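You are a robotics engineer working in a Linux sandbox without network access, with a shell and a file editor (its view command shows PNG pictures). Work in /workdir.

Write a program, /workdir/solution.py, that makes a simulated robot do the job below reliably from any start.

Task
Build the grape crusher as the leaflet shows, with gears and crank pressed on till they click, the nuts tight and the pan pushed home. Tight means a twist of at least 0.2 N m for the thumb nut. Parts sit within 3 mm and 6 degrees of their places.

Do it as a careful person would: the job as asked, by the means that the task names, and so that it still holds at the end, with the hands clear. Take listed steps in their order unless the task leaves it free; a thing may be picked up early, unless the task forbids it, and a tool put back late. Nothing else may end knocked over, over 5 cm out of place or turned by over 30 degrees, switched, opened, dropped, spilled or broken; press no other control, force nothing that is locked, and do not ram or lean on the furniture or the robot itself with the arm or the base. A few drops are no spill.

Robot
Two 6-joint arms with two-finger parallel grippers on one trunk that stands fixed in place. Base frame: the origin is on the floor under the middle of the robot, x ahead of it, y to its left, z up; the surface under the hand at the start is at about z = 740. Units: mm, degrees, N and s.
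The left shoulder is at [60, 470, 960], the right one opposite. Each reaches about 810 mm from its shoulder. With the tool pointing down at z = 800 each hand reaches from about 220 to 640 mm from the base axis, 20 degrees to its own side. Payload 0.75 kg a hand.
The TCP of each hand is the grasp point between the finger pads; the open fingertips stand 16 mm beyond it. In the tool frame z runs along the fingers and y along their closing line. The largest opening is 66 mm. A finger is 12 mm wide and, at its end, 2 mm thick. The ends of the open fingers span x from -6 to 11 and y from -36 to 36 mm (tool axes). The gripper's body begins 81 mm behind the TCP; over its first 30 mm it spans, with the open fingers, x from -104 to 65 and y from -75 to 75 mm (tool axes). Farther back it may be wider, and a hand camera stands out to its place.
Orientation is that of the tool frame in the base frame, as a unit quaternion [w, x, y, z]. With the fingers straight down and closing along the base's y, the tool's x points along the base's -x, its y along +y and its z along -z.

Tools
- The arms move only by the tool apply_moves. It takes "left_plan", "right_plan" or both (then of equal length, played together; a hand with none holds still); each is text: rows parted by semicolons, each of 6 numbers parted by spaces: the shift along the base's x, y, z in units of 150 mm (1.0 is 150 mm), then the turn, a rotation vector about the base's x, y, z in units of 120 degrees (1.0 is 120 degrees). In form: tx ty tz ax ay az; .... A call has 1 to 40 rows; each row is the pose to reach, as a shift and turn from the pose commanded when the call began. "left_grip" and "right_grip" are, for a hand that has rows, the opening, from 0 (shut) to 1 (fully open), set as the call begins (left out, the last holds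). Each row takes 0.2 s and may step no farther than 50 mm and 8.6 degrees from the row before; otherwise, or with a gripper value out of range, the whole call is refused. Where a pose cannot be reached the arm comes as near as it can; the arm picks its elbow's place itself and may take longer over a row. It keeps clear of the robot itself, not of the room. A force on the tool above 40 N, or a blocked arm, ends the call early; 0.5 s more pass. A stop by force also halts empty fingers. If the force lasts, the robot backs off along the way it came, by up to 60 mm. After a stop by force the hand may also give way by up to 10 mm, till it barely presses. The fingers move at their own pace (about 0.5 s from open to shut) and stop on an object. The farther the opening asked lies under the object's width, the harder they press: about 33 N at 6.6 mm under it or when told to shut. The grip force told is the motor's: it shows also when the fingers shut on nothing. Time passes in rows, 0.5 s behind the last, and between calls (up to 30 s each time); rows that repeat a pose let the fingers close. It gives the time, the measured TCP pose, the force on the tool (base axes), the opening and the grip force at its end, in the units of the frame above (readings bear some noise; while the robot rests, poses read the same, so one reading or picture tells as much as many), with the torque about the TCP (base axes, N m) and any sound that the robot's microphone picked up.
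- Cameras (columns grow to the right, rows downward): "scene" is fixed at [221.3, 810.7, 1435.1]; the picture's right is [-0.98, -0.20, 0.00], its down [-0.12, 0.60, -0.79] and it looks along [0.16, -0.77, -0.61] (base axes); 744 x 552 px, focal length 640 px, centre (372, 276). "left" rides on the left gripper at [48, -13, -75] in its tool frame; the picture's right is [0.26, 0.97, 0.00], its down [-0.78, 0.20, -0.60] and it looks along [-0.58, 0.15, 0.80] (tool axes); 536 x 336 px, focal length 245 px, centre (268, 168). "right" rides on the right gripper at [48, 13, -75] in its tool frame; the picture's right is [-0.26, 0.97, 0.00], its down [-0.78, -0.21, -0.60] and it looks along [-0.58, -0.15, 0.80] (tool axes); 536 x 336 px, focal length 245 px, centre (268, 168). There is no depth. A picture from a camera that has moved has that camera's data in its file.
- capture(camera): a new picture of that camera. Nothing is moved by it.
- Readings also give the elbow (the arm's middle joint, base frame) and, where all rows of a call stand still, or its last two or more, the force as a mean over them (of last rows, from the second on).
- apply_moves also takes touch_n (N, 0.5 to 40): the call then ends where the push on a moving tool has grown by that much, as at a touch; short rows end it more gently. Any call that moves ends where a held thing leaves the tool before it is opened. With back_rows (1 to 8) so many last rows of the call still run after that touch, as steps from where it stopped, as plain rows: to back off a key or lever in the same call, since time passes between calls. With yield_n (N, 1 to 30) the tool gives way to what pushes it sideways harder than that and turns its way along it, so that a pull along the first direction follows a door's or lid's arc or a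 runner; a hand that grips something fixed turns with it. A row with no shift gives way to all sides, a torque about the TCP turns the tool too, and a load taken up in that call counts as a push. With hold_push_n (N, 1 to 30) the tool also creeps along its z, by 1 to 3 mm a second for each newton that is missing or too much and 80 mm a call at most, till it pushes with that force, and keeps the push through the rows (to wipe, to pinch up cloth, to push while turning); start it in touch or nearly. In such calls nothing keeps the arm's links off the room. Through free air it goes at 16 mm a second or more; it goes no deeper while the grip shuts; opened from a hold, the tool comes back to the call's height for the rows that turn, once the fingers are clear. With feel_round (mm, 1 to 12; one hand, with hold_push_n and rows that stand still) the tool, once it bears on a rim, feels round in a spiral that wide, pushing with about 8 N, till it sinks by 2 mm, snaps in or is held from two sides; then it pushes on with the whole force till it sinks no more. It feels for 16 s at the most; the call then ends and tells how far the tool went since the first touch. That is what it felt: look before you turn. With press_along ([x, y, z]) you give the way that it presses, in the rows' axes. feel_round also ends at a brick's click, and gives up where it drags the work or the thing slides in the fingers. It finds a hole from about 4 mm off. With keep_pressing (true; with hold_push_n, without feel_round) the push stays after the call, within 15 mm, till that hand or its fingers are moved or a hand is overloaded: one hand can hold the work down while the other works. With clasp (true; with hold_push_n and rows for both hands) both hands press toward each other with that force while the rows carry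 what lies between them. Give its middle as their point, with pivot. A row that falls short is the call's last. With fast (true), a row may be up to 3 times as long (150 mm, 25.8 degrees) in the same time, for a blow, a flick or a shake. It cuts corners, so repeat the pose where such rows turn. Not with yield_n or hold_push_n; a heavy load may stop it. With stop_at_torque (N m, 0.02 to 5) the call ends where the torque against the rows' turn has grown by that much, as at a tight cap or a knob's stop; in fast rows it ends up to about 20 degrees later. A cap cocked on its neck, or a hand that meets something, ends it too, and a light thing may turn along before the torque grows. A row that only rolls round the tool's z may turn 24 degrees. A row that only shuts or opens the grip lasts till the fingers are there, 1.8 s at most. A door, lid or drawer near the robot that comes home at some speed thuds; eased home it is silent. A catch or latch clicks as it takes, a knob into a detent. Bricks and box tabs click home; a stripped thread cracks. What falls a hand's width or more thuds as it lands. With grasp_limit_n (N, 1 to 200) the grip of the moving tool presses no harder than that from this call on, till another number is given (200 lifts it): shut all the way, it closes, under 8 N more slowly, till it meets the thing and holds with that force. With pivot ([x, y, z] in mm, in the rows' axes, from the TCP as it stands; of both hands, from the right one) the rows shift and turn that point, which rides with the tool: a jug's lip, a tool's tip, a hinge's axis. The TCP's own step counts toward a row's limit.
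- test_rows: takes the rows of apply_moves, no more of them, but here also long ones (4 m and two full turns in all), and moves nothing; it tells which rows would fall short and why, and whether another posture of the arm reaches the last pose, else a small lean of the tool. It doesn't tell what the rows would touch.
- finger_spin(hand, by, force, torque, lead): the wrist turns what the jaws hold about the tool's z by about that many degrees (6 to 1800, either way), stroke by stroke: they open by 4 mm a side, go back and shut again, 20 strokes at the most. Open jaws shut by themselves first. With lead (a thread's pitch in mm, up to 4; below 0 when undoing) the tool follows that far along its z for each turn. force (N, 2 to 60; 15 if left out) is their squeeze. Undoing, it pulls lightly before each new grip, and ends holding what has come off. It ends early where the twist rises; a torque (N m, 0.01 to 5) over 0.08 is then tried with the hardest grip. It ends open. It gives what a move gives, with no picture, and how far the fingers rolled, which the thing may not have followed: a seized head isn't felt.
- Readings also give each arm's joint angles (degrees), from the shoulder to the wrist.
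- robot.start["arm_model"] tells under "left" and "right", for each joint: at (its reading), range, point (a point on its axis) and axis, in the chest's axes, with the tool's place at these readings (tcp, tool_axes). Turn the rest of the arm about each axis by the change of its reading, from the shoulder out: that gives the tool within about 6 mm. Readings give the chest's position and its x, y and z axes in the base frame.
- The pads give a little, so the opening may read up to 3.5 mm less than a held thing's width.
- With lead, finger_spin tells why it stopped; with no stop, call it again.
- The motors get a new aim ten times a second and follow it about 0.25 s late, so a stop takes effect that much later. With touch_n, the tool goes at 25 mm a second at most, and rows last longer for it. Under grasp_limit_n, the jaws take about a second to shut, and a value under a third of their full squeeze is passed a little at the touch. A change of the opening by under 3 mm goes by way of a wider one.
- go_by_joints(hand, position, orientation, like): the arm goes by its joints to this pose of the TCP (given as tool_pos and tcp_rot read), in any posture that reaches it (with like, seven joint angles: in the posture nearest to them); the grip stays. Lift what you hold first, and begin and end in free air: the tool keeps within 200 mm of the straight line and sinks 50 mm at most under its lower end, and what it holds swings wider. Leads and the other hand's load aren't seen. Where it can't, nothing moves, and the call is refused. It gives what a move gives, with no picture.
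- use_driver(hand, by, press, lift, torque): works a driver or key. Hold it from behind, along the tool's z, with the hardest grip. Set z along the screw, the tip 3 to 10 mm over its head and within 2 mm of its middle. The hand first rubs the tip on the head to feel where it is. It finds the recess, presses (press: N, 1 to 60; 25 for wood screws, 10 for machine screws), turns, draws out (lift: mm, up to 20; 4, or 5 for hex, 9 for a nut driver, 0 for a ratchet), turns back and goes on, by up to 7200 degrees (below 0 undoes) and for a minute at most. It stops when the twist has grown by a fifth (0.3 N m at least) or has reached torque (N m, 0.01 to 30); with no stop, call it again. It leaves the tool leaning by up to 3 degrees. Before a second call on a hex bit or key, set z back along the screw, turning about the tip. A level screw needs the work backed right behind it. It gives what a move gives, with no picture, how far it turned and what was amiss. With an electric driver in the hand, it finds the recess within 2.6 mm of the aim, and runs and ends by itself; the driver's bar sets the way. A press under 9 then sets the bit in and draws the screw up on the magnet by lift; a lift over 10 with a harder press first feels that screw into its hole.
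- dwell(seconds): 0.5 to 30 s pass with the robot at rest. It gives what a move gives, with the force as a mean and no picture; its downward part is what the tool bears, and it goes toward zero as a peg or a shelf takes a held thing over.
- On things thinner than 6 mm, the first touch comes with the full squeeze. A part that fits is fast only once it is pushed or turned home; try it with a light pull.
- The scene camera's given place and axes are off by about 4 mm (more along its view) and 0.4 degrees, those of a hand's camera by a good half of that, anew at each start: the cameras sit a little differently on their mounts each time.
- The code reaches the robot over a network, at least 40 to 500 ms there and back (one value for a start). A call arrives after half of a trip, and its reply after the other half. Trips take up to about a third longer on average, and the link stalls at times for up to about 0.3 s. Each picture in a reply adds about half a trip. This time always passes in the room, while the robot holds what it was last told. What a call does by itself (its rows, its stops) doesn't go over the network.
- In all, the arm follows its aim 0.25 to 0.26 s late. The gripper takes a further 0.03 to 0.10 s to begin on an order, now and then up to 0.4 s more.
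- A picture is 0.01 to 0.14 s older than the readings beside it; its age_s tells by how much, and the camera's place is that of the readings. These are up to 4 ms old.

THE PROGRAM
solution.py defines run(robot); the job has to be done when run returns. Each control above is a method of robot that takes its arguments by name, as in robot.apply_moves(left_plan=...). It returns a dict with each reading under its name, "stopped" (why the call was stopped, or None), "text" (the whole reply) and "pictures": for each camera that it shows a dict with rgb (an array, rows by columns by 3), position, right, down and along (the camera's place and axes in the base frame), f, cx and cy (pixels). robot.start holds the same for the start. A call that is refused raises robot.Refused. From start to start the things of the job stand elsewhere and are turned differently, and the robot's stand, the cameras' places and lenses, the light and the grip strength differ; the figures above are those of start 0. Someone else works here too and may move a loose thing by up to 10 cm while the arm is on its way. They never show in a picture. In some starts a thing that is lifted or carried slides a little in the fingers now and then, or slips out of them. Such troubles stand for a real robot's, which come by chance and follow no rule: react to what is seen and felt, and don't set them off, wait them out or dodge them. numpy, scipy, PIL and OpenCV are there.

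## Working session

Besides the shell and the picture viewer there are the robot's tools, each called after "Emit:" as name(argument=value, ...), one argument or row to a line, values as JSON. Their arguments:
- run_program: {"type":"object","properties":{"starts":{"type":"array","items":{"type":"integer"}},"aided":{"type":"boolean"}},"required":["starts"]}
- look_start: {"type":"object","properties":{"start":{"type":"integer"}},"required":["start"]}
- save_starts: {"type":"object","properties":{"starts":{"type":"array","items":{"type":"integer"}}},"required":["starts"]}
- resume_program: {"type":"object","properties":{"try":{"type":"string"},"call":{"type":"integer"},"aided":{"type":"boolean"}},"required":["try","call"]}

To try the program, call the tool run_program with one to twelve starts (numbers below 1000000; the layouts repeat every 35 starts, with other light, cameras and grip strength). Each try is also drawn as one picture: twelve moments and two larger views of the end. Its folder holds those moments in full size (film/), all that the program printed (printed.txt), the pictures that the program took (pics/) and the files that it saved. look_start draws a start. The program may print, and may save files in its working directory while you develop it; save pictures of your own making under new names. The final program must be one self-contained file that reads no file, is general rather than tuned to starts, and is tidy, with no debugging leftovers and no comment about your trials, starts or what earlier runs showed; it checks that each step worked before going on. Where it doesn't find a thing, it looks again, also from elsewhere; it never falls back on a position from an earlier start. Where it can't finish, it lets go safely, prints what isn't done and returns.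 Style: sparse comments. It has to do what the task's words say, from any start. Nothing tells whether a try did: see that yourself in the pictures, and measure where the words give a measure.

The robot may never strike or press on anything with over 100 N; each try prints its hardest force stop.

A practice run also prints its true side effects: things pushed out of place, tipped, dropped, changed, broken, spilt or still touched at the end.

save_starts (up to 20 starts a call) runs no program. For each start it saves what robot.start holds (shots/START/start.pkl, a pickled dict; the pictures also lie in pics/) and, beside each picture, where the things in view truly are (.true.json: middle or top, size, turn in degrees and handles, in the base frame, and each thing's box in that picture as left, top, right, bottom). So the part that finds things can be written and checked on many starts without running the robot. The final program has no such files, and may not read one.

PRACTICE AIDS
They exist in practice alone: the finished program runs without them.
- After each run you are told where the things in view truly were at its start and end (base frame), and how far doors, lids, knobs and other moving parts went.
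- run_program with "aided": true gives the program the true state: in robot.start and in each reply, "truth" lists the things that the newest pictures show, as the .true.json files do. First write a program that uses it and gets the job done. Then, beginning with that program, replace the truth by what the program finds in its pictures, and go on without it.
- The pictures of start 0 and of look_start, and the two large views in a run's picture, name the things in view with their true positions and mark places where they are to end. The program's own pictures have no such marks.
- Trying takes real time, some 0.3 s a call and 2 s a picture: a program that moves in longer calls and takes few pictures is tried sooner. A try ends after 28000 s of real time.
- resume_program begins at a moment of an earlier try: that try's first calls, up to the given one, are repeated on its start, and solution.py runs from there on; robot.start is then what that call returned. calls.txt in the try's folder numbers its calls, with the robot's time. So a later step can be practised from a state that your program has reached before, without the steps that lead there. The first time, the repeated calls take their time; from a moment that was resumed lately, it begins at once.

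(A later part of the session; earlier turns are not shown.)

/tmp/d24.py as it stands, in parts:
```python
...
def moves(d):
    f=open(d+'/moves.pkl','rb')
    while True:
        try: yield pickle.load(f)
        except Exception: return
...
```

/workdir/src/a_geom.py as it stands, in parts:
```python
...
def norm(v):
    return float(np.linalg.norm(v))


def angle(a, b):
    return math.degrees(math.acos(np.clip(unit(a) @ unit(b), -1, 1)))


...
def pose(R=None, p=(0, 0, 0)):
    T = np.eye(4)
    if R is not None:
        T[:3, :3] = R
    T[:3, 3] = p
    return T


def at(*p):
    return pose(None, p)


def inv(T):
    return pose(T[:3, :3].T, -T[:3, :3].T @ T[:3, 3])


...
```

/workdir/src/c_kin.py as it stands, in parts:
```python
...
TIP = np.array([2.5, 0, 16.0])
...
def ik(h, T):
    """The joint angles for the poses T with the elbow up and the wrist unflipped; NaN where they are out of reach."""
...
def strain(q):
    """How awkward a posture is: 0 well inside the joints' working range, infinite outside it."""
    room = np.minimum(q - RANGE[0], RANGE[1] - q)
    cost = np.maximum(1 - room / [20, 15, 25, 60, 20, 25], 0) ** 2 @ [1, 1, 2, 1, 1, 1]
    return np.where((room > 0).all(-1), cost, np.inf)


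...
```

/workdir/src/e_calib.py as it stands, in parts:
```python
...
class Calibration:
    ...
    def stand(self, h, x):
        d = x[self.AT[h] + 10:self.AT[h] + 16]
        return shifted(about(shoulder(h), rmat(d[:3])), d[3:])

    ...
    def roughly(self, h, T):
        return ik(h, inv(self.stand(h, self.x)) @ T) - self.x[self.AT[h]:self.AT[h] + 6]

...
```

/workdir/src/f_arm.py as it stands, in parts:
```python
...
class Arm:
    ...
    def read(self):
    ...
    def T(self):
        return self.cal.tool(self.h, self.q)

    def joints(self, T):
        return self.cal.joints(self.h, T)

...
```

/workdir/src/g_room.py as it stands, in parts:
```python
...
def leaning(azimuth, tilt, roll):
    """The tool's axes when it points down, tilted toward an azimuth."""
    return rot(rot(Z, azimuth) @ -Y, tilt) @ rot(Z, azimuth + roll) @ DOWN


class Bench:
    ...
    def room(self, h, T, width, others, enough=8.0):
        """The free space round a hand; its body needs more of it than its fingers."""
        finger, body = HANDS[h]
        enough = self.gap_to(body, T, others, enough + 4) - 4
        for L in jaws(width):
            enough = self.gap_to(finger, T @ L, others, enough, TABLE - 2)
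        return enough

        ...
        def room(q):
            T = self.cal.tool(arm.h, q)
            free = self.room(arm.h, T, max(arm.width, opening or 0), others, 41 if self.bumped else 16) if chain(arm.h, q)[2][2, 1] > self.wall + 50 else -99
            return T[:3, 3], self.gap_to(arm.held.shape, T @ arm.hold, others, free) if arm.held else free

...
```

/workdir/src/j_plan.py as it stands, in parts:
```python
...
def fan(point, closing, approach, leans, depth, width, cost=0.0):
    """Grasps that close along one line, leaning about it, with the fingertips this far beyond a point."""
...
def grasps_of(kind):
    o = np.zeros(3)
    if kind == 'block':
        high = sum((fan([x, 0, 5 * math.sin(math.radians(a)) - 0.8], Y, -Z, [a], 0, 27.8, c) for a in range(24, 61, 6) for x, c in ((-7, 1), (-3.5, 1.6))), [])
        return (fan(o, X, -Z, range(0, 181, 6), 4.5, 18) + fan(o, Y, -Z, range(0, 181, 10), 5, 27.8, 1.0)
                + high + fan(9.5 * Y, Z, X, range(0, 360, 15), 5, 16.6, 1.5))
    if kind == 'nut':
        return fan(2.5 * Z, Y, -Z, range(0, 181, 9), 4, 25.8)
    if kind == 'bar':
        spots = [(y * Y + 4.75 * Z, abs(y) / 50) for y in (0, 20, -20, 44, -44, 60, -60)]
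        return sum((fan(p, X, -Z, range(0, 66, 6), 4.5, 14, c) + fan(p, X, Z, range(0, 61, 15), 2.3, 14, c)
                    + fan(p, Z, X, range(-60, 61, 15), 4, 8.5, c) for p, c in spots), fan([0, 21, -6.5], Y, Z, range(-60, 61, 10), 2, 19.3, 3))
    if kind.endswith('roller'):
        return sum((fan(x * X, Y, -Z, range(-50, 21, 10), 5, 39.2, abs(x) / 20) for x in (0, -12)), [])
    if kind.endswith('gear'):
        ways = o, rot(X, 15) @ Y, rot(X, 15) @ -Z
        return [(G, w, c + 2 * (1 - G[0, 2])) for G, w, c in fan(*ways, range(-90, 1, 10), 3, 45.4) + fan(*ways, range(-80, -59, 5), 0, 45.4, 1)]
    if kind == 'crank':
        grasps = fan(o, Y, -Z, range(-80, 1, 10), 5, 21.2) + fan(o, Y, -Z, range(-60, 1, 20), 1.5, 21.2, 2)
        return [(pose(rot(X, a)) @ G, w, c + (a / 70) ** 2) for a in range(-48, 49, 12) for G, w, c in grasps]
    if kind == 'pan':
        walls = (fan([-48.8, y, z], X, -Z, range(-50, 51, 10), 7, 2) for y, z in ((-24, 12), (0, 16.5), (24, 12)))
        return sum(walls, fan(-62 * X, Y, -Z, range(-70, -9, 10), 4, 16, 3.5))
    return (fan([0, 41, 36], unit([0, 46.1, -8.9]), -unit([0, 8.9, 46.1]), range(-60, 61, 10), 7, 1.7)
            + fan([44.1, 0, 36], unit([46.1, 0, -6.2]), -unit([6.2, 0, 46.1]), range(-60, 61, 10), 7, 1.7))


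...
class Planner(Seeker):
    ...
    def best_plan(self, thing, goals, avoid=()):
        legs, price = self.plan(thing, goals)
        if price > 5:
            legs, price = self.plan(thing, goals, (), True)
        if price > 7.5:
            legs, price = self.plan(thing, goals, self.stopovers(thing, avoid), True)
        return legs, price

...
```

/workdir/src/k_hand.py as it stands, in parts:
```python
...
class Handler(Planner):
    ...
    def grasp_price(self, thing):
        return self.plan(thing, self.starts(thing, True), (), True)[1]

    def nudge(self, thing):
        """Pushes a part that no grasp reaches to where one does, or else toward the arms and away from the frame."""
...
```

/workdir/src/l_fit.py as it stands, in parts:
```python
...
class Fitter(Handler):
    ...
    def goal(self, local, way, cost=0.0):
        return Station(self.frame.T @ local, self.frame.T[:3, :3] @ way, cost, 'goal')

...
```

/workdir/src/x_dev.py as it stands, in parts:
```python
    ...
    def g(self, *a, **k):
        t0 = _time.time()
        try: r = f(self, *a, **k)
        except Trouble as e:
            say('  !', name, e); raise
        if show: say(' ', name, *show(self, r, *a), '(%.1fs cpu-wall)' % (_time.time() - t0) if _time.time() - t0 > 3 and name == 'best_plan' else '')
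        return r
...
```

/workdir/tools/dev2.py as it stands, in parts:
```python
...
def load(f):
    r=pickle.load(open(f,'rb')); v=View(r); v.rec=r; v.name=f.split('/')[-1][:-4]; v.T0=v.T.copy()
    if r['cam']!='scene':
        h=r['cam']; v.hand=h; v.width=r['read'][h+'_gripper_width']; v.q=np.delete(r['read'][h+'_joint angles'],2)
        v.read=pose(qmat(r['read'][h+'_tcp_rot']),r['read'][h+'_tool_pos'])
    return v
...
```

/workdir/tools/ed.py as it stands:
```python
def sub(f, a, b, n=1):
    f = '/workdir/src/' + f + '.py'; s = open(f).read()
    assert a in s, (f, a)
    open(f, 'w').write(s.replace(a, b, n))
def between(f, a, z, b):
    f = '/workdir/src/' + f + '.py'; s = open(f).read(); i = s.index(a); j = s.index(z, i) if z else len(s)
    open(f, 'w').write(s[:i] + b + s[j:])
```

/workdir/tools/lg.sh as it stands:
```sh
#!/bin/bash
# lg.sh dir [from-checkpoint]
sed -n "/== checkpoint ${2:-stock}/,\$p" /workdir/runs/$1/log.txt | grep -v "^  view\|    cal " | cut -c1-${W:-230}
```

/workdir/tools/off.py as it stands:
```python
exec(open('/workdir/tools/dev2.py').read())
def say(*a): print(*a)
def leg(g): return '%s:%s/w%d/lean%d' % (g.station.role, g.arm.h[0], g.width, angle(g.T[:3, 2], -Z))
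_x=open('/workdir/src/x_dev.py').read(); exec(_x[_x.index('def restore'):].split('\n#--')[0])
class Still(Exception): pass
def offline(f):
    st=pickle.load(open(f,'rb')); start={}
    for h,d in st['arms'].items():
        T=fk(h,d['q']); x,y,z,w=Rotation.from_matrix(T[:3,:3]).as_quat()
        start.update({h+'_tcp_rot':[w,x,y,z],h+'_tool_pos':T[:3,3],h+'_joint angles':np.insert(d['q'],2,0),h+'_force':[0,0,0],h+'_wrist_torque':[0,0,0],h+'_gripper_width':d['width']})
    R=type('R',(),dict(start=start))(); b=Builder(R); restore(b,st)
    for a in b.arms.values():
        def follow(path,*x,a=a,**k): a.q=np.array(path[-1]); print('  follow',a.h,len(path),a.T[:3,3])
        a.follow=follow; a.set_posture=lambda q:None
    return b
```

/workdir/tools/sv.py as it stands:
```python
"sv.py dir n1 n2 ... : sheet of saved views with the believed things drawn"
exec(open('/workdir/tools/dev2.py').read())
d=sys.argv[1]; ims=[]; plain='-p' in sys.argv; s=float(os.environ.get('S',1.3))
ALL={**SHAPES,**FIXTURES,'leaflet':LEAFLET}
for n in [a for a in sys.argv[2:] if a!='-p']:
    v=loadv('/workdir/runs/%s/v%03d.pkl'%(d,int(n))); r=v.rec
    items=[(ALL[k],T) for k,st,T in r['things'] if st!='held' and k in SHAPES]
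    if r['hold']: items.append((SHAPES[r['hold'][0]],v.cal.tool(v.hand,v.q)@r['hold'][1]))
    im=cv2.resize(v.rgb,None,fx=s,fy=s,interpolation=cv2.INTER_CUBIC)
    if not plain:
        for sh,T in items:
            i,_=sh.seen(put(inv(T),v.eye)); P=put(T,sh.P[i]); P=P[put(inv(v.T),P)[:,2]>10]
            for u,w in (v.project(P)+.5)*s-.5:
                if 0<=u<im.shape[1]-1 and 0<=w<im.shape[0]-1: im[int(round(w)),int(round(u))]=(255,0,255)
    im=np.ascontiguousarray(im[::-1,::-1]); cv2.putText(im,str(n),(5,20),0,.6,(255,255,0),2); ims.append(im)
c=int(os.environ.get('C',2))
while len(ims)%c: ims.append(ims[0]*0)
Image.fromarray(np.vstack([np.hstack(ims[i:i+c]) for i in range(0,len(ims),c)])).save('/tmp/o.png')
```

```bash
cd /workdir && S=1.4 C=2 python tools/sv.py 039_start65 137 138 -p; python - <<'E'
import pickle,glob
for n in (137,138):
    r=pickle.load(open('/workdir/runs/039_start65/v%03d.pkl'%n,'rb'))
    print([(t['name'],t['centre'],t['yaw'],t['tilt']) for t in r['truth'] if 'gear' in t['name'] or 'board' in t['name']])
# forces after drawing gears off their pegs in all runs
import numpy as np
np.set_printoptions(precision=1,suppress=True,linewidth=200)
for d in sorted(glob.glob('/workdir/runs/03[479]_start*')):
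    f=open(d+'/moves.pkl','rb'); prev=None; out=[]
    while True:
        try: m=pickle.load(f)
        except EOFError: break
        if m['held'] in ('red gear','yellow gear','crank') and prev['held'] is None and prev['h']==m['h']: out.append('%s %s'%(m['held'][0],m['F']))
        prev=m
    print(d[-11:],*out)
E
```

```text
[('gear', [414.0, -28.0, 841.0], -90.0, 90), ('gear', [458.0, -432.0, 795.0], -90.0, 90)]
[('gear', [414.0, -28.0, 841.0], -90.0, 90), ('gear', [435.0, -434.0, 797.0], -90.0, 90)]
/034_start0
/034_start1
034_start12
034_start13
034_start14
034_start17
/034_start2
034_start28
034_start32
/034_start5
/034_start7
/034_start9 y [3.2 1.7 0.1] r [ 4.6  1.5 -2.7]
037_start35 y [ 2.4  0.4 -4.3] r [ 3.7 -0.7 -2.9] c [ 2.7 -4.1 -2.9]
037_start36 y [ 4.5  0.4 -2.5] r [ 3.3 -1.4 -1.3]
037_start37 y [ 1.7  1.7 -2.4] r [ 1.2  0.5 -3.4] c [ 3.9 -4.4 -1.8]
037_start39
037_start40 y [ 3.9  1.1 -2.9] r [ 3.2 -2.2 -2.6] c [ 0.9 -2.5 -2.4]
037_start41
037_start42 y [ 2.9  1.7 -2. ] r [ 3.4 -1.8 -2.8] c [ 3.  -4.  -2.5]
037_start46
037_start47
037_start48
037_start63
037_start67
039_start43 y [ 3.3  1.5 -3.2] r [ 4.2  1.3 -1.3] c [ 2.9 -2.5 -3.2]
039_start50
039_start53 y [ 2.5  1.4 -2.6] r [ 2.8 -0.7 -2.1]
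039_start54
039_start56 y [ 2.9  2.1 -3. ] r [ 4.7  0.6 -3.3]
039_start57 y [ 3.   1.3 -2.1] r [ 1.8  1.9 -2.5] c [ 4.2 -1.4 -2.6]
039_start58 y [ 3.3  1.1 -2.7] r [ 1.6  0.8 -4.6] r [ 4.2  3.2 -3.8]
039_start59 y [ 3.7  1.2 -2. ] r [ 3.4 -0.8  0.1] c [ 4.  -1.9 -2.3]
039_start64
039_start65 y [ 2.2  2.1 -2.2] r [ 5.2 -0.4 -5. ]
039_start68 y [ 4.1  0.6 -1.7] r [ 2.3 -0.9 -2.5]
039_start69 y [ 2.5  0.9 -2.8] r [ 3.  -2.4 -3. ] c [ 3.7  8.4 -2.1]
```

View /tmp/o.png

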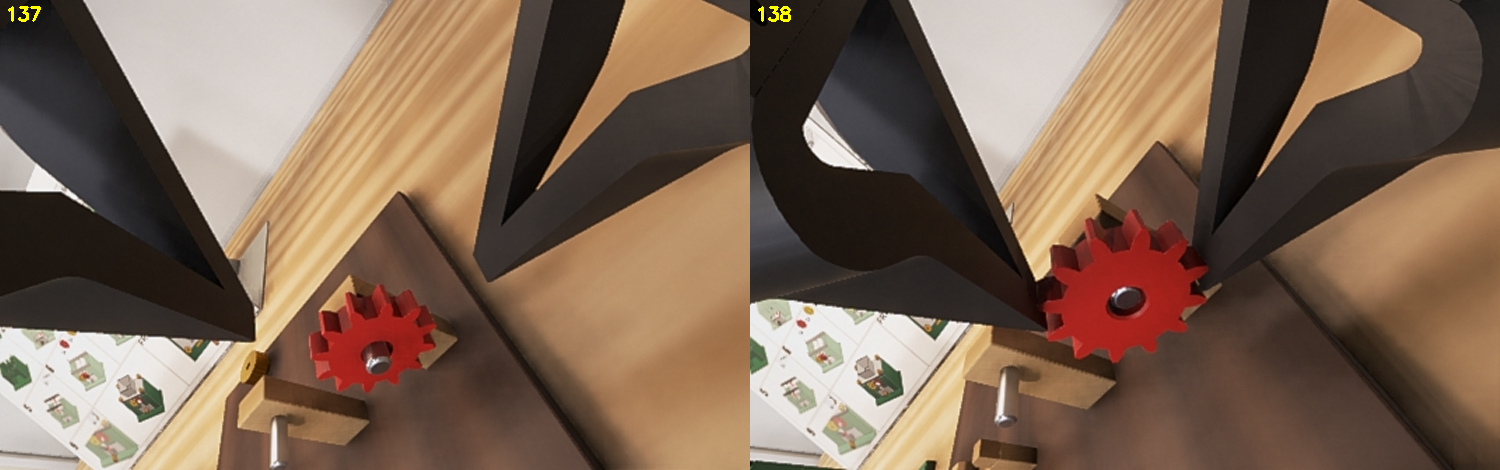

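```bash
cd /workdir && cat > /tmp/d29.py <<'E'
exec(open('/workdir/tools/off.py').read())
for d in ('039_start54','039_start64'):
    b=offline('/workdir/runs/%s/ck_block3.pkl'%d)
    t=[t for t in b.things if t.kind=='block' and t.state!='built'][0]; print(d,b.frame.T[:3,3],t.T[:3,3],'long axis heading',math.degrees(math.atan2(t.T[1,1],t.T[0,1])), 'leaflet',[u.T[:3,3] for u in b.things if u.kind=='leaflet'])
    az=np.arange(-110,0,5); print('          ',' '.join('%4d'%a for a in az))
    for roll in (0,180):
      for tilt in range(24,79,6):
        row=[]
        for a in az:
            R=leaning(a,tilt,roll); T=pose(R,t.T[:3,3]+R[:,2]*2-R@TIP); q=b.cal.roughly('left',T)
            if not np.isfinite(strain(q)): row.append('   .' if np.isnan(q).any() else '   j'); continue
            rs=[(b.room('left',T,30,[(u.shape,u.T)]),u.kind[0]) for u in b.things if u is not t]+[(b.room('left',T,30,[])-0.01,'T')]
            r,k=min(rs); row.append('%3d%s'%(max(r,-9),k))
        print('%4d %4d '%(roll,tilt),' '.join(row))
E
python /tmp/d29.py
```

```text
039_start54 [525.24  -2.02 740.  ] [664.78  92.83 746.93] long axis heading 149.26939599573296 leaflet [array([735.05, -29.84, 739.5 ])]
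           -110 -105 -100  -95  -90  -85  -80  -75  -70  -65  -60  -55  -50  -45  -40  -35  -30  -25  -20  -15  -10   -5
   0   24     .    .    .    .    .    .    .    .    .    .    .    .    .    .    .    .    .    .    .    .    .    .
   0   30     .    .    .    .    .    .    .    .    .    .    .    .    .    .    .    .    .    .    .    .    .    .
   0   36     .    .    .    .    .    .    .    .    .    .    .    j    j    j    j    j    j    j    j    j    j    .
   0   42     .    .    .    .    .    .    .    .    .    j    j    j    j  -9f  -9f  -9f  -9f  -9f  -9f    j    j    j
   0   48     .    .    .    .    .    .    .    .    j    j    j    j  -8f  -9f  -9f  -9f  -9f  -9f  -9f  -9f  -9f    j
   0   54     .    .    .    .    .    .    .    .    j    j    j   2T  -4f  -7f    j    j    j    j  -9f  -9f  -9f    j
   0   60     .    .    .    .    .    .    .    j    j    j    j  -4T  -4T  -7f  -7f    j    j  -9f  -9f  -9f  -9f    j
   0   66     .    .    .    .    .    .    .    j    j    j    j    j  -9T  -9T    j    j    j    j  -9T  -9T    j    j
   0   72     .    .    .    .    .    .    .    j    j    j    j    j    j  -9T    j    j    j    j    j    j    j    j
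   0   78     .    .    .    .    .    .    .    j    j    j    j    j    j    j    j    j    j    j    j    j    j    j
 180   24     .    .    .    .    .    .    .    .    .    .    .    .    .    .    .    .    .    .    .    .    .    .
 180   30     .    .    .    .    .    .    .    .    .    .    .    .    .    .    .    .    .    .    .    .    .    .
 180   36     .    .    .    .    .    .    .    .    .    .    .    j    j    j    j    j    j    j    j    j    j    .
 180   42     .    .    .    .    .    .    .    .    .    j    j    j    j  -9f  -9f    j    j  -9f  -9f    j    j    j
 180   48     .    .    .    .    .    .    .    .    j    j    j  -8h  -9h  -9h  -9h  -9f  -9f  -9f  -9f  -9f  -9f    j
 180   54     .    .    .    .    .    .    .    .    j    j    j  -9T  -9T  -9T    j    j    j    j  -9T  -9T  -9T    j
 180   60     .    .    .    .    .    .    .    j    j    j    j  -9T  -9T  -9T  -9T    j    j  -9T  -9T  -9T  -9T    j
 180   66     .    .    .    .    .    .    .    j    j    j    j    j  -9T  -9T    j    j    j    j  -9T  -9T    j    j
 180   72     .    .    .    .    .    .    .    j    j    j    j    j    j    j    j    j    j    j    j    j    j    j
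 180   78     .    .    .    .    .    .    .    j    j    j    j    j    j    j    j    j    j    j    j    j    j    j
039_start64 [530.53 -99.2  740.  ] [626.02 -17.08 747.16] long axis heading 170.18398630048029 leaflet [array([713.11, -88.65, 739.25])]
           -110 -105 -100  -95  -90  -85  -80  -75  -70  -65  -60  -55  -50  -45  -40  -35  -30  -25  -20  -15  -10   -5
   0   24     .    .    .    .    .    .    .    .    .    .    .    .    .    .    .    .    .    .    .    .    .    .
   0   30     .    .    .    .    .    .    .    .    .    .    .    .    .    .    .    .    .    .    .    .    .    .
   0   36     .    .    .    .    .    .    .    .    .    .    .    .    .    .    .    .    .    .    .    .    .    .
   0   42     .    .    .    .    .    .    .    .    .    .    .    .    .    .    .    .    .    .    .    .    .    .
   0   48     .    .    .    .    .    .    .    .    .    .    .    j    j    j    j    j    j    j    .    .    .    .
   0   54     .    .    .    .    .    .    .    .    .    j    j    j    j    j    j    j    j    j    j    .    .    .
   0   60     .    .    .    .    .    .    .    .    j    j    j    j    j    j    j    j    j    j    j    j    .    .
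   0   66     .    .    .    .    .    .    .    .    j    j    j    j    j    j    j    j    j    j    j    j    j    .
   0   72     .    .    .    .    .    .    .    .    j    j    j    j    j    j    j    j    j    j    j    j    j    .
   0   78     .    .    .    .    .    .    .    .    j    j    j    j    j    j    j    j    j    j    j    j    j    .
 180   24     .    .    .    .    .    .    .    .    .    .    .    .    .    .    .    .    .    .    .    .    .    .
 180   30     .    .    .    .    .    .    .    .    .    .    .    .    .    .    .    .    .    .    .    .    .    .
 180   36     .    .    .    .    .    .    .    .    .    .    .    .    .    .    .    .    .    .    .    .    .    .
 180   42     .    .    .    .    .    .    .    .    .    .    .    .    .    .    .    .    .    .    .    .    .    .
 180   48     .    .    .    .    .    .    .    .    .    .    j    j    j    j    j    j    j    j    .    .    .    .
 180   54     .    .    .    .    .    .    .    .    .    j    j    j    j    j    j    j    j    j    j    j    .    .
 180   60     .    .    .    .    .    .    .    .    j    j    j    j    j    j    j    j    j    j    j    j    .    .
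 180   66     .    .    .    .    .    .    .    .    j    j    j    j    j    j    j    j    j    j    j    j    j    .
 180   72     .    .    .    .    .    .    .    .    j    j    j    j    j    j    j    j    j    j    j    j    j    .
 180   78     .    .    .    .    .    .    .    .    j    j    j    j    j    j    j    j    j    j    j    j    j    .
```

```bash
cd /workdir && python - <<'E'
import pickle
s=pickle.load(open('shots/6/start.pkl','rb'))
for j in s['arm_model']['left']['joints'] if 'joints' in s['arm_model']['left'] else s['arm_model']['left']: print(j)
E
cat >> /tmp/d29.py <<'E'
    for tilt in (42,48,54,60):
        for a in (-70,-60,-50,-40):
            R=leaning(a,tilt,0); T=pose(R,t.T[:3,3]+R[:,2]*2-R@TIP); print(tilt,a,b.cal.roughly('left',T))
E
python /tmp/d29.py | grep -v "^ *\(0\|180\) "; cat src/e_calib.py | sed -n 1,80p
```

```text
at
range
point
axis
slides
tcp
tool_axes
039_start54 [525.24  -2.02 740.  ] [664.78  92.83 746.93] long axis heading 149.26939599573296 leaflet [array([735.05, -29.84, 739.5 ])]
           -110 -105 -100  -95  -90  -85  -80  -75  -70  -65  -60  -55  -50  -45  -40  -35  -30  -25  -20  -15  -10   -5
42 -70 [24.76   nan   nan   nan   nan   nan]
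42 -60 [ 26.54  73.75  31.49  29.66  42.86 -52.09]
42 -50 [ 28.66  68.91  41.49  23.86  32.53 -40.1 ]
42 -40 [ 31.    66.74  46.02  10.85  26.12 -19.99]
48 -70 [ 23.65  79.49  22.77  41.26  50.16 -67.85]
48 -60 [ 25.65  70.45  41.45  43.63  35.19 -66.26]
48 -50 [ 28.04  66.47  49.85  40.3   23.98 -56.62]
48 -40 [ 30.71  64.52  54.01  24.39  15.41 -33.58]
54 -70 [ 22.62  76.42  32.5   54.08  45.12 -80.94]
54 -60 [ 24.81  69.26  47.56  60.62  31.43 -83.19]
54 -50 [ 27.46  65.54  55.56  65.85  19.56 -82.19]
54 -40 [ 30.43  63.68  59.65  65.69   8.47 -74.91]
60 -70 [ 21.7   75.97  37.24  66.6   43.69 -93.06]
60 -60 [  24.06   69.33   51.47   78.33   31.12 -100.7 ]
60 -50 [  26.93   65.71   59.43   94.27   20.25 -110.57]
60 -40 [  30.18   63.88   63.56  124.34   11.11 -133.57]
039_start64 [530.53 -99.2  740.  ] [626.02 -17.08 747.16] long axis heading 170.18398630048029 leaflet [array([713.11, -88.65, 739.25])]
           -110 -105 -100  -95  -90  -85  -80  -75  -70  -65  -60  -55  -50  -45  -40  -35  -30  -25  -20  -15  -10   -5
42 -70 [34.62   nan   nan   nan   nan   nan]
42 -60 [36.59   nan   nan   nan   nan   nan]
42 -50 [38.78   nan   nan   nan   nan   nan]
42 -40 [41.08   nan   nan   nan   nan   nan]
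48 -70 [33.76   nan   nan   nan   nan   nan]
48 -60 [35.98   nan   nan   nan   nan   nan]
48 -50 [ 38.47  76.3   29.11  17.84  29.44 -25.15]
48 -40 [41.1  74.88 32.02 -2.29 26.11  1.24]
54 -70 [32.96   nan   nan   nan   nan   nan]
54 -60 [ 35.41  76.68  31.75  45.61  29.02 -58.74]
54 -50 [ 38.19  72.68  40.09  34.94  17.82 -42.4 ]
54 -40 [41.13 71.69 42.19 -4.4  13.15  3.35]
60 -70 [ 32.23  85.11  18.1   57.61  39.82 -73.71]
60 -60 [ 34.9   74.97  39.15  69.26  24.23 -82.45]
60 -50 [ 37.93  71.62  46.28  75.63  11.93 -83.1 ]
60 -40 [ 41.15  70.74  48.18 -40.72   2.39  39.68]


# ---------------------------------------------------------------- where the hands and cameras truly are

def nominal_mount(h):
    s = SIDE[h]
    along = unit([-0.577, -0.1527 * s, 0.8024])
    right = unit(np.cross(along, Z))
    return pose(np.array([right, np.cross(along, right), along]).T, [47.75, 12.7 * s, -75.3])


class Calibration:
    """Joint offsets, sag, bases and camera mounts, and the fixtures' places, fitted to all that was seen."""

    ARM = np.r_[1.5, 1.5, 1.5, 3, 3, 3, 0.7, 0.7, 0.7, 0.7, 0.1, 0.1, 0.1, 2.5, 2.5, 2.5, 0.2, 0.2, 0.2, 1.5, 1.5, 2.5]
    AT = {'left': 0, 'right': 22, 'frame': 44, 'roller board': 47, 'hopper board': 50}

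    def __init__(self):
        self.reset()

    def reset(self):
        self.cov = np.diag(np.r_[self.ARM, self.ARM, 30, 30, 4, np.tile([2.5, 2.5, 0.8], 2)] ** 2)
        self.x = np.zeros(len(self.cov))
        self.base = {h: nominal_mount(h) for h in SIDE}
        self.seen, self.prior = [], (self.x, self.cov)

    def loosen(self, name, shift, turn):
        """Allows for a fixture having been moved since it was last seen."""
        k = self.AT[name] + np.arange(3)
        self.cov = self.cov.copy()
        self.cov[k, k] += np.square([shift, shift, turn])
        self.seen, self.prior = [], (self.x, self.cov)

    def offsets(self, h, q, x):
        a = x[self.AT[h]:]
        return a[:6] + np.r_[0, a[6:10], 0] * leverage(h, q)

    def stand(self, h, x):
        d = x[self.AT[h] + 10:self.AT[h] + 16]
        return shifted(about(shoulder(h), rmat(d[:3])), d[3:])

    def tool(self, h, q, x=None):
        x = self.x if x is None else x
        return self.stand(h, x) @ fk(h, q + self.offsets(h, q, x))

    def roughly(self, h, T):
        return ik(h, inv(self.stand(h, self.x)) @ T) - self.x[self.AT[h]:self.AT[h] + 6]

    def joints(self, h, T):
        """The readings at which the tool truly is at T."""
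        q = ik(h, inv(self.stand(h, self.x)) @ T)
        if not np.isfinite(q).all():
            raise Trouble('a pose is out of reach')
        return q - self.offsets(h, q - self.offsets(h, q, self.x), self.x)

    def mount(self, h, x=None):
        d = (self.x if x is None else x)[self.AT[h] + 16:self.AT[h] + 22]
        return self.base[h] @ pose(rmat(d[:3]), d[3:])

    def camera(self, h, q, x=None):
        return self.tool(h, q, x) @ self.mount(h, x)

    def fixture(self, name, x=None):
        d = (self.x if x is None else x)[self.AT[name]:]
        return moved(self.base[name], np.array([0, 0, d[2], d[0], d[1], 0]))

    def relative(self, camera, q, name, x):
        if name == 'fingers':
            return inv(self.mount(camera, x))
        return inv(self.camera(camera, q, x)) @ self.fixture(name, x)

    def slopes(self, camera, q, name, eye):
        """How the pose at which a camera at eye would find a thing changes with each unknown."""
        T = eye @ self.relative(camera, q, name, self.x)
        J = np.zeros((6, len(self.x)))
        k = self.AT[camera]
        columns = list(range(k, k + 22))
        for j in columns[16:] if name == 'fingers' else columns + [self.AT[name] + i for i in range(3)]:
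            x = self.x.copy()
            x[j] += 0.01
```

```bash
cd /workdir && python - <<'E'
import pickle
s=pickle.load(open('shots/6/start.pkl','rb'))
print(s['arm_model']['left']['range'])
E
grep -rn "RANGE" src/*.py tools/*.py | head; grep -rn "test_rows" src/*.py tools/*.py | head -5; ls old; grep -n "^RANGE" old/*/c_kin.py; ls *.md notes* 2>/dev/null; python - <<'E'
import pickle,glob,numpy as np
Q=[]
for d in sorted(glob.glob('/workdir/runs/0*_start*/moves.pkl')):
    f=open(d,'rb')
    while True:
        try: m=pickle.load(f)
        except Exception: break
        Q.append(m['q'])
Q=np.array(Q); print(len(Q),Q.min(0),Q.max(0))
E
grep -h "out of reach" runs/0*/log.txt | cut -c1-260 | sed 's/[0-9]\+/N/g' | sort | uniq -c | sort -rn | head -8
```

```text
[[-175.0, 175.0], [-104.0, 70.0], [0.0, 0.0], [2.0, 178.0], [-175.0, 175.0], [-105.0, 126.0], [-175.0, 175.0]]
src/c_kin.py:6:RANGE = np.array([[-100, -90, 24, -145, 10, -168], [110, 68, 168, 145, 119, 168.0]])
src/c_kin.py:65:    room = np.minimum(q - RANGE[0], RANGE[1] - q)
src/t6.py:17:            text = robot.test_rows(right_plan='; '.join(' '.join('%.6f' % v for v in np.r_[d[3:] / 150, d[:3] / 120]) for d in rows))['text']
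src_ctx5
src_ctx6
src_ctx7
src_ctx8
src_ctx9
v_core.py
x_base.py
old/src_ctx5/c_kin.py:6:RANGE = np.array([[-100, -90, 24, -145, 10, -168], [110, 67, 168, 145, 119, 168.0]])
old/src_ctx6/c_kin.py:6:RANGE = np.array([[-100, -90, 24, -145, 10, -168], [110, 67, 168, 145, 119, 168.0]])
old/src_ctx7/c_kin.py:6:RANGE = np.array([[-100, -90, 24, -145, 10, -168], [110, 67, 168, 145, 119, 168.0]])
old/src_ctx8/c_kin.py:6:RANGE = np.array([[-100, -90, 24, -145, 10, -168], [110, 68, 168, 145, 119, 168.0]])
old/src_ctx9/c_kin.py:6:RANGE = np.array([[-100, -90, 24, -145, 10, -168], [110, 68, 168, 145, 119, 168.0]])
16042 [ -40.2426599   -43.88249732   20.63343932 -147.38074624   10.22730262
 -175.19090488] [ 82.99610364  69.58742619 151.14129958 148.25149022 106.41838871
 175.60350229]
     43   TEXT N right hand out of reach, approached as far as the arm can: row N (row N: joint N at its end (N is at the shoulder); short by N.N mm and N.N degrees)
     10   TEXT N left hand out of reach, approached as far as the arm can: row N (row N: the arm would meet the robot's body; short by N.N mm and N.N degrees)
      7 trouble nut the right arm was stopped on its way: out of reach
      6 TROUBLE pan the left arm was stopped on its way: out of reach
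      6 TROUBLE blockN a pose is out of reach
      3 TROUBLE barN a pose is out of reach
      2   ! regain a pose is out of reach
      1 trouble block the right arm was stopped on its way: out of reach
```

```bash
cd /workdir && python - <<'E'
import json,glob,numpy as np
for s in range(35):
    d=json.load(open('/workdir/shots/%d/pics/000_scene.true.json'%s))['things']
    B=[t['centre'][:2] for t in d if 'block' in t['name']]
    print(s,' '.join('(%d,%d)%s'%(x,y,'*%d'%min(np.hypot(x-60,y-470),np.hypot(x-60,y+470)) if min(np.hypot(x-60,y-470),np.hypot(x-60,y+470))>660 else '') for x,y in B))
E
```

```text
0 (623,59)*697 (349,-38) (442,83) (472,389)
1 (385,-182) (485,-16) (370,-103) (512,282)
2 (429,167) (303,-18) (274,121) (274,51)
3 (454,457) (561,184) (437,135) (600,135)
4 (560,121) (332,0) (365,-77) (531,391)
5 (541,32) (298,164) (480,96) (362,158)
6 (399,-106) (313,117) (600,138) (629,17)*727
7 (464,69) (352,-88) (524,43) (306,-110)
8 (311,175) (311,234) (672,127)*701 (374,196)
9 (291,40) (398,-54) (373,136) (533,130)
10 (366,-45) (437,393) (666,107)*706 (322,-54)
11 (434,-53) (418,110) (473,82) (364,326)
12 (614,129) (495,240) (337,-30) (358,133)
13 (482,184) (621,41)*706 (334,209) (492,116)
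14 (444,443) (348,112) (596,209) (406,111)
15 (492,174) (375,70) (498,358) (348,12)
16 (646,111)*687 (510,492) (292,307) (321,64)
17 (360,23) (516,148) (343,174) (430,468)
18 (268,88) (508,111) (276,26) (581,117)
19 (326,13) (300,155) (477,317)
20 (317,280) (670,318) (367,111) (311,-17)
21 (674,157)*689 (379,440) (294,331) (319,64)
22 (338,101) (519,251) (643,334) (286,178)
23 (660,113)*698 (360,79) (402,229) (301,30)
24 (359,79) (412,237) (470,371) (353,436)
25 (292,343) (651,192) (385,190) (314,135)
26 (442,321) (521,221) (579,219) (446,212)
27 (366,244) (385,307) (616,176)
28 (623,239) (277,254) (615,385) (346,152)
29 (307,-101) (303,140) (418,39)
30 (405,410) (624,43)*707 (351,-65) (373,92)
31 (620,87)*678 (460,394) (345,81) (288,-98)
32 (665,239) (300,141) (384,45) (373,136)
33 (401,401) (363,16) (339,-58) (550,97)
34 (358,-37) (279,-56) (415,96) (479,-8)
```

```bash
cd /workdir && python - <<'E'
exec(open('/workdir/tools/ed.py').read())
sub('c_kin',"[110, 68, 168, 145, 119, 168.0]","[110, 69.7, 168, 145, 119, 168.0]")
sub('c_kin',"""    cost = np.maximum(1 - room / [20, 15, 25, 60, 20, 25], 0) ** 2 @ [1, 1, 2, 1, 1, 1]
""","""    cost = np.maximum(1 - room / [20, 17, 25, 60, 20, 25], 0) ** 2 @ [1, 1, 2, 1, 1, 1] + 2.5 * np.maximum(1 - room[..., 1] / 2.5, 0) ** 2
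""")
sub('e_calib',"""        return ik(h, inv(self.stand(h, self.x)) @ T) - self.x[self.AT[h]:self.AT[h] + 6]
""","""        a = self.x[self.AT[h]:]
        return ik(h, inv(self.stand(h, self.x)) @ T) - a[:6] - np.r_[0, 0.9 * a[6:8], 0, 0, 0]
""")
sub('j_plan',"""        return (fan(o, X, -Z, range(0, 181, 6), 4.5, 18) + fan(o, Y, -Z, range(0, 181, 10), 5, 27.8, 1.0)
                + high + fan(9.5 * Y, Z, X, range(0, 360, 15), 5, 16.6, 1.5))
""","""        shallow = fan(o, X, -Z, range(42, 67, 4), -2.5, 18, 3) + fan(o, Y, -Z, range(42, 67, 4), -2, 27.8, 4)
        return (fan(o, X, -Z, range(0, 181, 6), 4.5, 18) + fan(o, Y, -Z, range(0, 181, 10), 5, 27.8, 1.0)
                + high + shallow + fan(9.5 * Y, Z, X, range(0, 360, 15), 5, 16.6, 1.5))
""")
E
cat > /tmp/d30.py <<'E'
exec(open('/workdir/tools/off.py').read())
def leg(g): return '%s:%s/w%d/l%d' % (g.station.role, g.arm.h[0], g.width, angle(g.T[:3, 2], -Z)) + '/tw%d' % norm(g.station.twist) * bool(g.station.twist.any())
def show(b,t,goals):
    t0=time.time(); legs,p=b.best_plan(t,goals); print(' ',t.kind,t.T[:3,3],t.T[2,:3],round(p,2),[(leg(a),leg(c)) for a,c in legs or []],'%.1fs'%(time.time()-t0), legs and b.cal.joints(legs[0][0].arm.h,legs[0][0].T))
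def bgoals(b,x,y): return [b.goal(at(x, y, z), (131 - z) * Z, cost) for z, cost in ((98, 0), (107, 3), (113, 6), (117.8, 10))]
if __name__=='__main__':
  for d in ('039_start54','039_start64','037_start41','037_start48'):
    b=offline('/workdir/runs/%s/ck_block3.pkl'%d)
    t=[t for t in b.things if t.kind=='block' and t.state!='built'][0]
    if d.endswith('41'): t.local[1,3]=20.28
    show(b,t,bgoals(b,-50,-21))
    for a in b.arms.values(): a.settle=lambda *x,**k:None
    if not np.isfinite(b.grasp_price(t)):
        try: b.nudge(t)
        except Trouble as e: print(e)
E
python /tmp/d30.py; for s in 53 68; do W=190 tools/lg.sh 039_start$s bar1 | sed '/checkpoint bar2/q' | grep -v "peck from" | head -45; done
```

```text
  block [664.78  92.83 746.93] [-0.01 -0.02  1.  ] 17.26 [('start:l/w18/l51/tw24', 'table:l/w18/l49'), ('table:l/w18/l29', 'goal:l/w18/l29')] 4.4s [ 26.29  66.24  51.73  54.33  26.55 -73.69]
  block [626.02 -17.08 747.16] [-0.   -0.02  1.  ] inf [] 1.2s None
no hand reaches a block
  block [629.45  20.28 748.11] [-0.01  0.01  1.  ] 15.54 [('start:l/w27/l48/tw12', 'table:l/w27/l48'), ('table:r/w18/l0', 'goal:r/w18/l0')] 1.7s [ 35.82  69.34  43.24  32.28  24.24 -44.21]
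  block [641.01 -59.75 748.07] [-0.01 -0.03  1.  ] inf [] 1.4s None
no hand reaches a block
== checkpoint bar1 call 505 t 818.20
  inspect ('bar',) [ 615.22 -353.47  750.44] -> bar [ 613.82 -353.72  748.97] [-0.09  0.02  1.  ] 0.58 0.80 clue 1.00 
  best_plan bar loose [ 613.82 -353.72  748.97] 1.64 [('start:r/w14/l7', 'goal:r/w14/l5')] 
  close_on bar width 12.90 of 14 miss [-0.68  0.89  0.65] 
    hold bar sup 0.86 size 689 change [ 2.66  0.65  0.92 -2.54 -0.15 -0.3 ] width 12.90
  best_plan bar held [ 614.14 -351.43  748.83] 0.01 [('start:r/w14/l5', 'goal:r/w14/l6')] 
    frame [-0.06 -0.72  0.1   1.55 -0.25 -0.78]
    frame [ 0.04 -0.3   0.15  1.64 -0.42 -1.6 ]
    frame [-0.09 -0.36  0.17  1.74 -0.79 -1.68]
    peck to [ 0.64  0.27 19.99] left 19.99 seen [ 1.58 -0.27 -0.49  0.69  0.32 20.34] [ 0.3  0.9 13.1] T[-52, 0, 142] y90 t3
    frame [-0.11 -0.33 -0.1   1.91 -0.68 -1.52]
    peck to [ 1.32  0.21 20.45] left 20.45 seen [ 1.26  0.32  0.54  1.09 -0.07 19.98] [1.9 3.1 9.4] T[-52, 0, 142] y91 t2
    frame [-0.16 -0.36 -0.09  1.59 -0.51 -1.35]
    peck to [ 0.83  0.47 20.01] left 20.01 seen [ 1.23  0.02 -0.25  1.22  0.19 19.79] [-5.3 -6.8  7.1] T[-52, 0, 142] y90 t2
    frame [-0.03 -0.26 -0.21  1.89 -0.23 -1.58]
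    peck to [ 0.88  0.39 19.8 ] left 19.80 seen [ 1.2   0.19  0.33  0.34  0.36 19.98] [5.5 6.3 5.7] T[-53, 1, 142] y90 t2
    frame [-0.05 -0.34 -0.16  1.72 -0.23 -1.4 ]
    peck to [ 0.54  1.12 21.33] left 21.33 seen [ 0.48  0.24  0.09  0.9   0.95 21.38] [3.  3.9 2.7] T[-52, 2, 143] y90 t3
    frame [-0.07 -0.41 -0.27  1.85 -0.07 -1.21]
    peck to [ 0.72  0.72 20.13] left 20.13 seen [ 1.27 -0.31  0.13  0.78  0.48 19.83] [4.3 3.6 8.2] T[-53, 1, 142] y90 t3
    frame [-0.07 -0.45 -0.35  1.74  0.13 -1.06]
    peck to [-0.49 -0.02 19.81] left 19.81 seen [ 0.78 -0.24  0.08 -0.25 -0.25 19.11] [0.7 1.8 8.9] T[-54, 1, 142] y90 t3
    frame [-0.09 -0.49 -0.31  1.87  0.08 -1.05]
    peck to [ 0.04 -0.52 19.05] left 19.05 seen [ 0.5   0.41  0.21 -0.01 -0.42 18.72] [-0.2  0.2  3. ] T[-54, 1, 142] y90 t3
    frame [-0.05 -0.34 -0.3   2.    0.11 -1.11]
    peck to [ 0.33  2.15 19.02] left 19.02 seen [ 0.46 -0.48 -0.25 -0.19  2.28 18.83] [4.5 5.4 7.4] T[-53, 3, 142] y90 t4
    frame [-0.08 -0.63 -0.27  2.12  0.44 -0.7 ]
    peck to [-0.99  0.78 18.66] left 18.66 seen [ 0.28  0.41 -0.11 -0.46  0.31 18.31] [-1.7 -0.1 11.9] T[-54, 2, 142] y90 t3
TROUBLE bar2 a bar does not go in
  regain done t 925.70 
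  best_plan bar held [ 614.14 -351.43  748.83] 3.84 [('start:r/w14/l3', 'table:r/w14/l4'), ('table:r/w14/l0', 'goal:r/w14/l0')] 
  set_down done t 938.30 
  best_plan bar loose [ 602.1  -544.51  747.13] 0.34 [('start:r/w14/l4', 'goal:r/w14/l5')] 
  close_on bar width 12.60 of 14 miss [-0.52 -0.39  0.53] 
  best_plan bar held [ 601.07 -544.73  745.99] 0.39 [('start:r/w14/l7', 'goal:r/w14/l5')] 
    hold bar sup 0.81 size 549 change [ 3.91  1.09  0.15  0.84 -0.13 -2.29] width 12.60
    peck to [ 1.16  0.73 20.62] left 20.62 seen [-0.24 -0.12  0.23  1.38  1.01 20.48] [2.6 3.2 9.8] T[-53, -10, 142] y-90 t3
    peck to [ 0.06 -0.02 20.59] left 20.59 seen [-1.54  0.76  0.06  0.23 -1.15 20.05] [-3.9 -4.2  8.1] T[-54, -11, 142] y-90 t3
    peck to [ 0.03  1.1  19.81] left 19.81 seen [-1.37 -1.27 -0.17  0.28  1.32 19.57] [4.9 5.4 7.2] T[-54, -9, 142] y-90 t2
    peck to [ 1.02  0.81 19.87] left 19.87 seen [-0.99 -0.61  0.51  0.37  0.36 19.76] [-1.1 -0.9  6.1] T[-53, -9, 142] y-89 t3
    peck to [ 0.2   0.12 19.32] left 19.32 seen [-1.24 -0.31 -0.48  0.6   0.2  19.85] [2.6 1.9 9. ] T[-54, -10, 142] y-90 t3
    peck to [ 0.32  0.3  19.96] left 19.96 seen [ 0.86 -0.67  0.55  0.19  0.52 20.37] [3.7 3.7 9.7] T[-54, -10, 142] y-90 t3
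    peck to [ 0.03  0.35 20.14] left 20.14 seen [ 0.21 -0.03  0.17  0.46  0.45 20.52] [3.3 2.3 3.7] T[-54, -10, 142] y-90 t3
    peck to [ 0.43 -0.34 20.5 ] left 20.50 seen [ 1.22 -0.86 -0.31  0.46 -0.06 21.03] [ 2.8  0.5 11.5] T[-54, -10, 142] y-90 t3
    peck to [ 1.44  0.56 21.08] left 21.08 seen [-1.5   0.17  0.04  0.75  0.7  19.88] [3.1 2.1 2.1] T[-53, -10, 142] y-90 t4
== checkpoint bar1 call 403 t 804.00
  inspect ('bar',) [ 518.19 -517.71  749.25] -> bar [ 518.3  -518.52  748.05] [-0.04 -0.    1.  ] 0.63 0.79 clue 1.00 
  best_plan bar loose [ 518.3  -518.52  748.05] 0.42 [('start:r/w14/l17', 'goal:r/w14/l17')] 
  close_on bar width 13.20 of 14 miss [-0.71  0.52 -1.45] 
    hold bar sup 0.87 size 866 change [ 2.68  0.08  0.98 -2.45 -0.13  0.13] width 13.10
  best_plan bar held [ 517.62 -518.42  748.31] 0.53 [('start:r/w14/l18', 'goal:r/w14/l18')] 
    peck to [ 2.65  2.86 19.67] left 19.67 seen [ 0.9  -0.17 -0.8   3.54  2.81 20.08] [ 0.3 -0.5 10.3] T[-49, 3, 142] y89 t2
    peck to [ 2.17  1.17 20.19] left 20.19 seen [ 0.93  0.08  0.1   2.04  0.96 20.05] [-6.3 -6.2  3.8] T[-50, 1, 142] y90 t3
    peck to [ 0.8   1.73 19.93] left 19.93 seen [ 1.51 -0.44 -0.47  0.95  1.53 20.32] [ 2.1  2.1 10.5] T[-52, 2, 142] y90 t4
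    peck to [ 0.81  0.25 20.55] left 20.55 seen [ 1.38  0.16 -0.14  0.58  0.31 20.74] [-6.7 -5.8  5.8] T[-52, 1, 142] y90 t3
    peck to [ 0.91  1.31 20.66] left 20.66 seen [ 1.47 -0.4   0.27  1.06  1.3  20.85] [-5.7 -6.1  5.4] T[-51, 2, 142] y91 t4
    peck to [ 1.17  2.02 22.72] left 22.72 seen [ 0.17  0.12 -0.    0.99  2.1  22.97] [4.5 3.1 2.4] T[-51, 3, 144] y90 t4
    peck to [ 1.1   1.   21.01] left 21.01 seen [ 1.42 -0.12 -0.03  1.22  1.19 20.92] [-6.6 -5.9  4.3] T[-51, 2, 142] y90 t4
    peck to [-0.19  0.23 20.91] left 20.91 seen [ 1.36 -0.64 -0.02 -0.57  0.18 20.83] [ 2.6  2.7 10. ] T[-52, 1, 142] y90 t4
    peck to [ 0.3   0.15 20.94] left 20.94 seen [ 0.91  0.78  0.23  0.83  0.3  20.18] [7.3 7.3 3. ] T[-51, 1, 142] y90 t3
    peck to [ 0.14 -0.78 20.23] left 20.23 seen [ 1.02 -0.22  0.04 -0.41 -0.99 20.3 ] [-6.2 -6.3  5.3] T[-52, 0, 142] y90 t4
TROUBLE bar2 a bar does not go in
  regain done t 920.10 
  best_plan bar held [ 517.62 -518.42  748.31] 4.08 [('start:r/w14/l8', 'table:r/w14/l8'), ('table:r/w14/l11', 'goal:r/w14/l11')] 
  set_down done t 935.00 
  best_plan bar loose [ 490.94 -545.81  747.52] 0.91 [('start:r/w14/l9', 'goal:r/w14/l11')] 
  close_on bar width 13.10 of 14 miss [ 0.18 -0.26 -0.24] 
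  best_plan bar held [ 490.35 -546.65  746.74] 0.81 [('start:r/w14/l13', 'goal:r/w14/l12')] 
    peck to [ 2.03  1.35 18.24] left 18.24 seen [ 0.08 -0.64 -0.24  2.2   0.99 18.43] [-0.1 -1.8 10.7] T[-51, -7, 142] y-90 t1
    peck to [ 1.41  0.98 18.43] left 18.43 seen [-0.02 -0.77 -0.23  1.4   0.7  18.51] [-5.4 -6.1  6.4] T[-52, -7, 142] y-90 t2
    peck to [ 1.49  1.26 18.38] left 18.38 seen [ 0.09  0.15  0.74  1.55  1.21 18.4 ] [6.1 5.1 2.1] T[-51, -6, 142] y-89 t1
    peck to [ 1.39  0.88 18.43] left 18.43 seen [ 0.07 -0.6  -0.14  1.42  0.75 18.51] [5.7 5.7 3.8] T[-52, -7, 142] y-90 t2
    peck to [ 1.23  1.01 18.69] left 18.69 seen [ 0.09 -0.42  0.07  1.47  0.9  18.43] [6.2 5.8 2. ] T[-52, -6, 142] y-90 t1
    peck to [ 1.12  1.81 18.14] left 18.14 seen [-0.1  -0.87 -0.2   0.9   1.81 18.31] [ 1.9  1.5 12.7] T[-52, -5, 142] y-90 t2
    peck to [ 1.66  0.26 18.54] left 18.54 seen [-0.11 -0.76 -0.01  1.86 -0.   18.34] [6.2 6.2 2.3] T[-51, -7, 142] y-90 t1
    peck to [ 0.46  0.76 18.03] left 18.03 seen [-0.05 -0.29 -0.39  0.15  0.88 18.19] [ 2.4  3.4 10. ] T[-53, -6, 142] y-90 t1
    peck to [-0.06 -0.11 18.26] left 18.26 seen [-0.32 -0.1  -0.16  0.24 -0.18 18.55] [-5.  -3.2  3.9] T[-53, -7, 142] y-90 t0
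    peck to [ 0.85  1.05 18.51] left 18.51 seen [-0.32  0.03 -0.3   0.48  1.2  18.58] [ 2.3  1.2 11.3] T[-53, -6, 142] y-90 t0
TROUBLE bar2 a bar does not go in
  regain done t 1053.90 
  best_plan bar held [ 490.35 -546.65  746.74] 4.53 [('start:r/w14/l17', 'table:r/w14/l16'), ('table:r/w14/l36', 'goal:r/w14/l36')] 
    hold bar sup 0.90 size 485 change [ 4.65 -0.18 -1.56 -0.92 -0.59  1.24] width 13.00
  set_down done t 1070.50 
  best_plan bar loose [ 430.99 -546.5   747.31] 1.06 [('start:r/w14/l33', 'goal:r/w14/l36')] 
  close_on bar width 12.90 of 14 miss [ 0.85 -0.33  0.12] 
  best_plan bar held [ 431.6  -540.66  747.53] 1.07 [('start:r/w14/l32', 'goal:r/w14/l35')] 
    hold bar sup 0.85 size 752 change [-0.11 -3.97  0.74  0.25  0.01 -0.69] width 12.90
    peck to [0.2  1.04 6.77] left 6.77 seen [-3.44  0.24 -0.64 -0.07  0.91  7.44] [-4.1 -3.7  8.5] T[-52, -3, 128] y-90 t8
    found bar 0.81 992 [-4.15  0.75 -0.61  0.85  0.38 15.75]
    found bar 0.56 847 [-0.19 -1.34 -0.58 -0.08 -0.53  0.14]
```

```bash
cd /workdir && sed -n "/== checkpoint bar1/,/checkpoint bar2/p" runs/039_start68/log.txt | grep -A1 "^  view" | grep -B1 "peck to" | grep view | awk '{printf "%s ", $2}'; echo; sed -n "/== checkpoint bar1/,/checkpoint bar2/p" runs/039_start53/log.txt | grep -A2 "^  view" | grep -B2 "peck to" | grep view | awk '{printf "%s ", $2}'; python - <<'E'
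import pickle,glob
for d in ('039_start68','039_start53'):
  last=None
  for f in sorted(glob.glob('/workdir/runs/%s/v*.pkl'%d)):
    r=pickle.load(open(f,'rb'))
    fr=[(t['centre'],t['yaw']) for t in r['truth'] or [] if 'frame' in t['name']]
    if fr and fr!=last: print(d,f[-8:],fr); last=fr
E
```

```text
120 121 122 123 124 125 126 127 128 129 137 138 139 140 141 142 143 144 145 146 
121 122 123 124 125 126 127 128 129 130 138 139 140 141 142 143 144 145 146 147 155 156 157 
```

```bash
cd /workdir && S=1.5 C=2 python tools/sv.py 039_start68 123 141 -p; cp /tmp/o.png /tmp/o1.png; S=1.5 C=2 python tools/sv.py 039_start53 123 141 -p; python -c "
from PIL import Image
import numpy as np
Image.fromarray(np.vstack([np.array(Image.open(f)) for f in ('/tmp/o1.png','/tmp/o.png')])).save('/tmp/o.png')"
```

```text
(no output)
```

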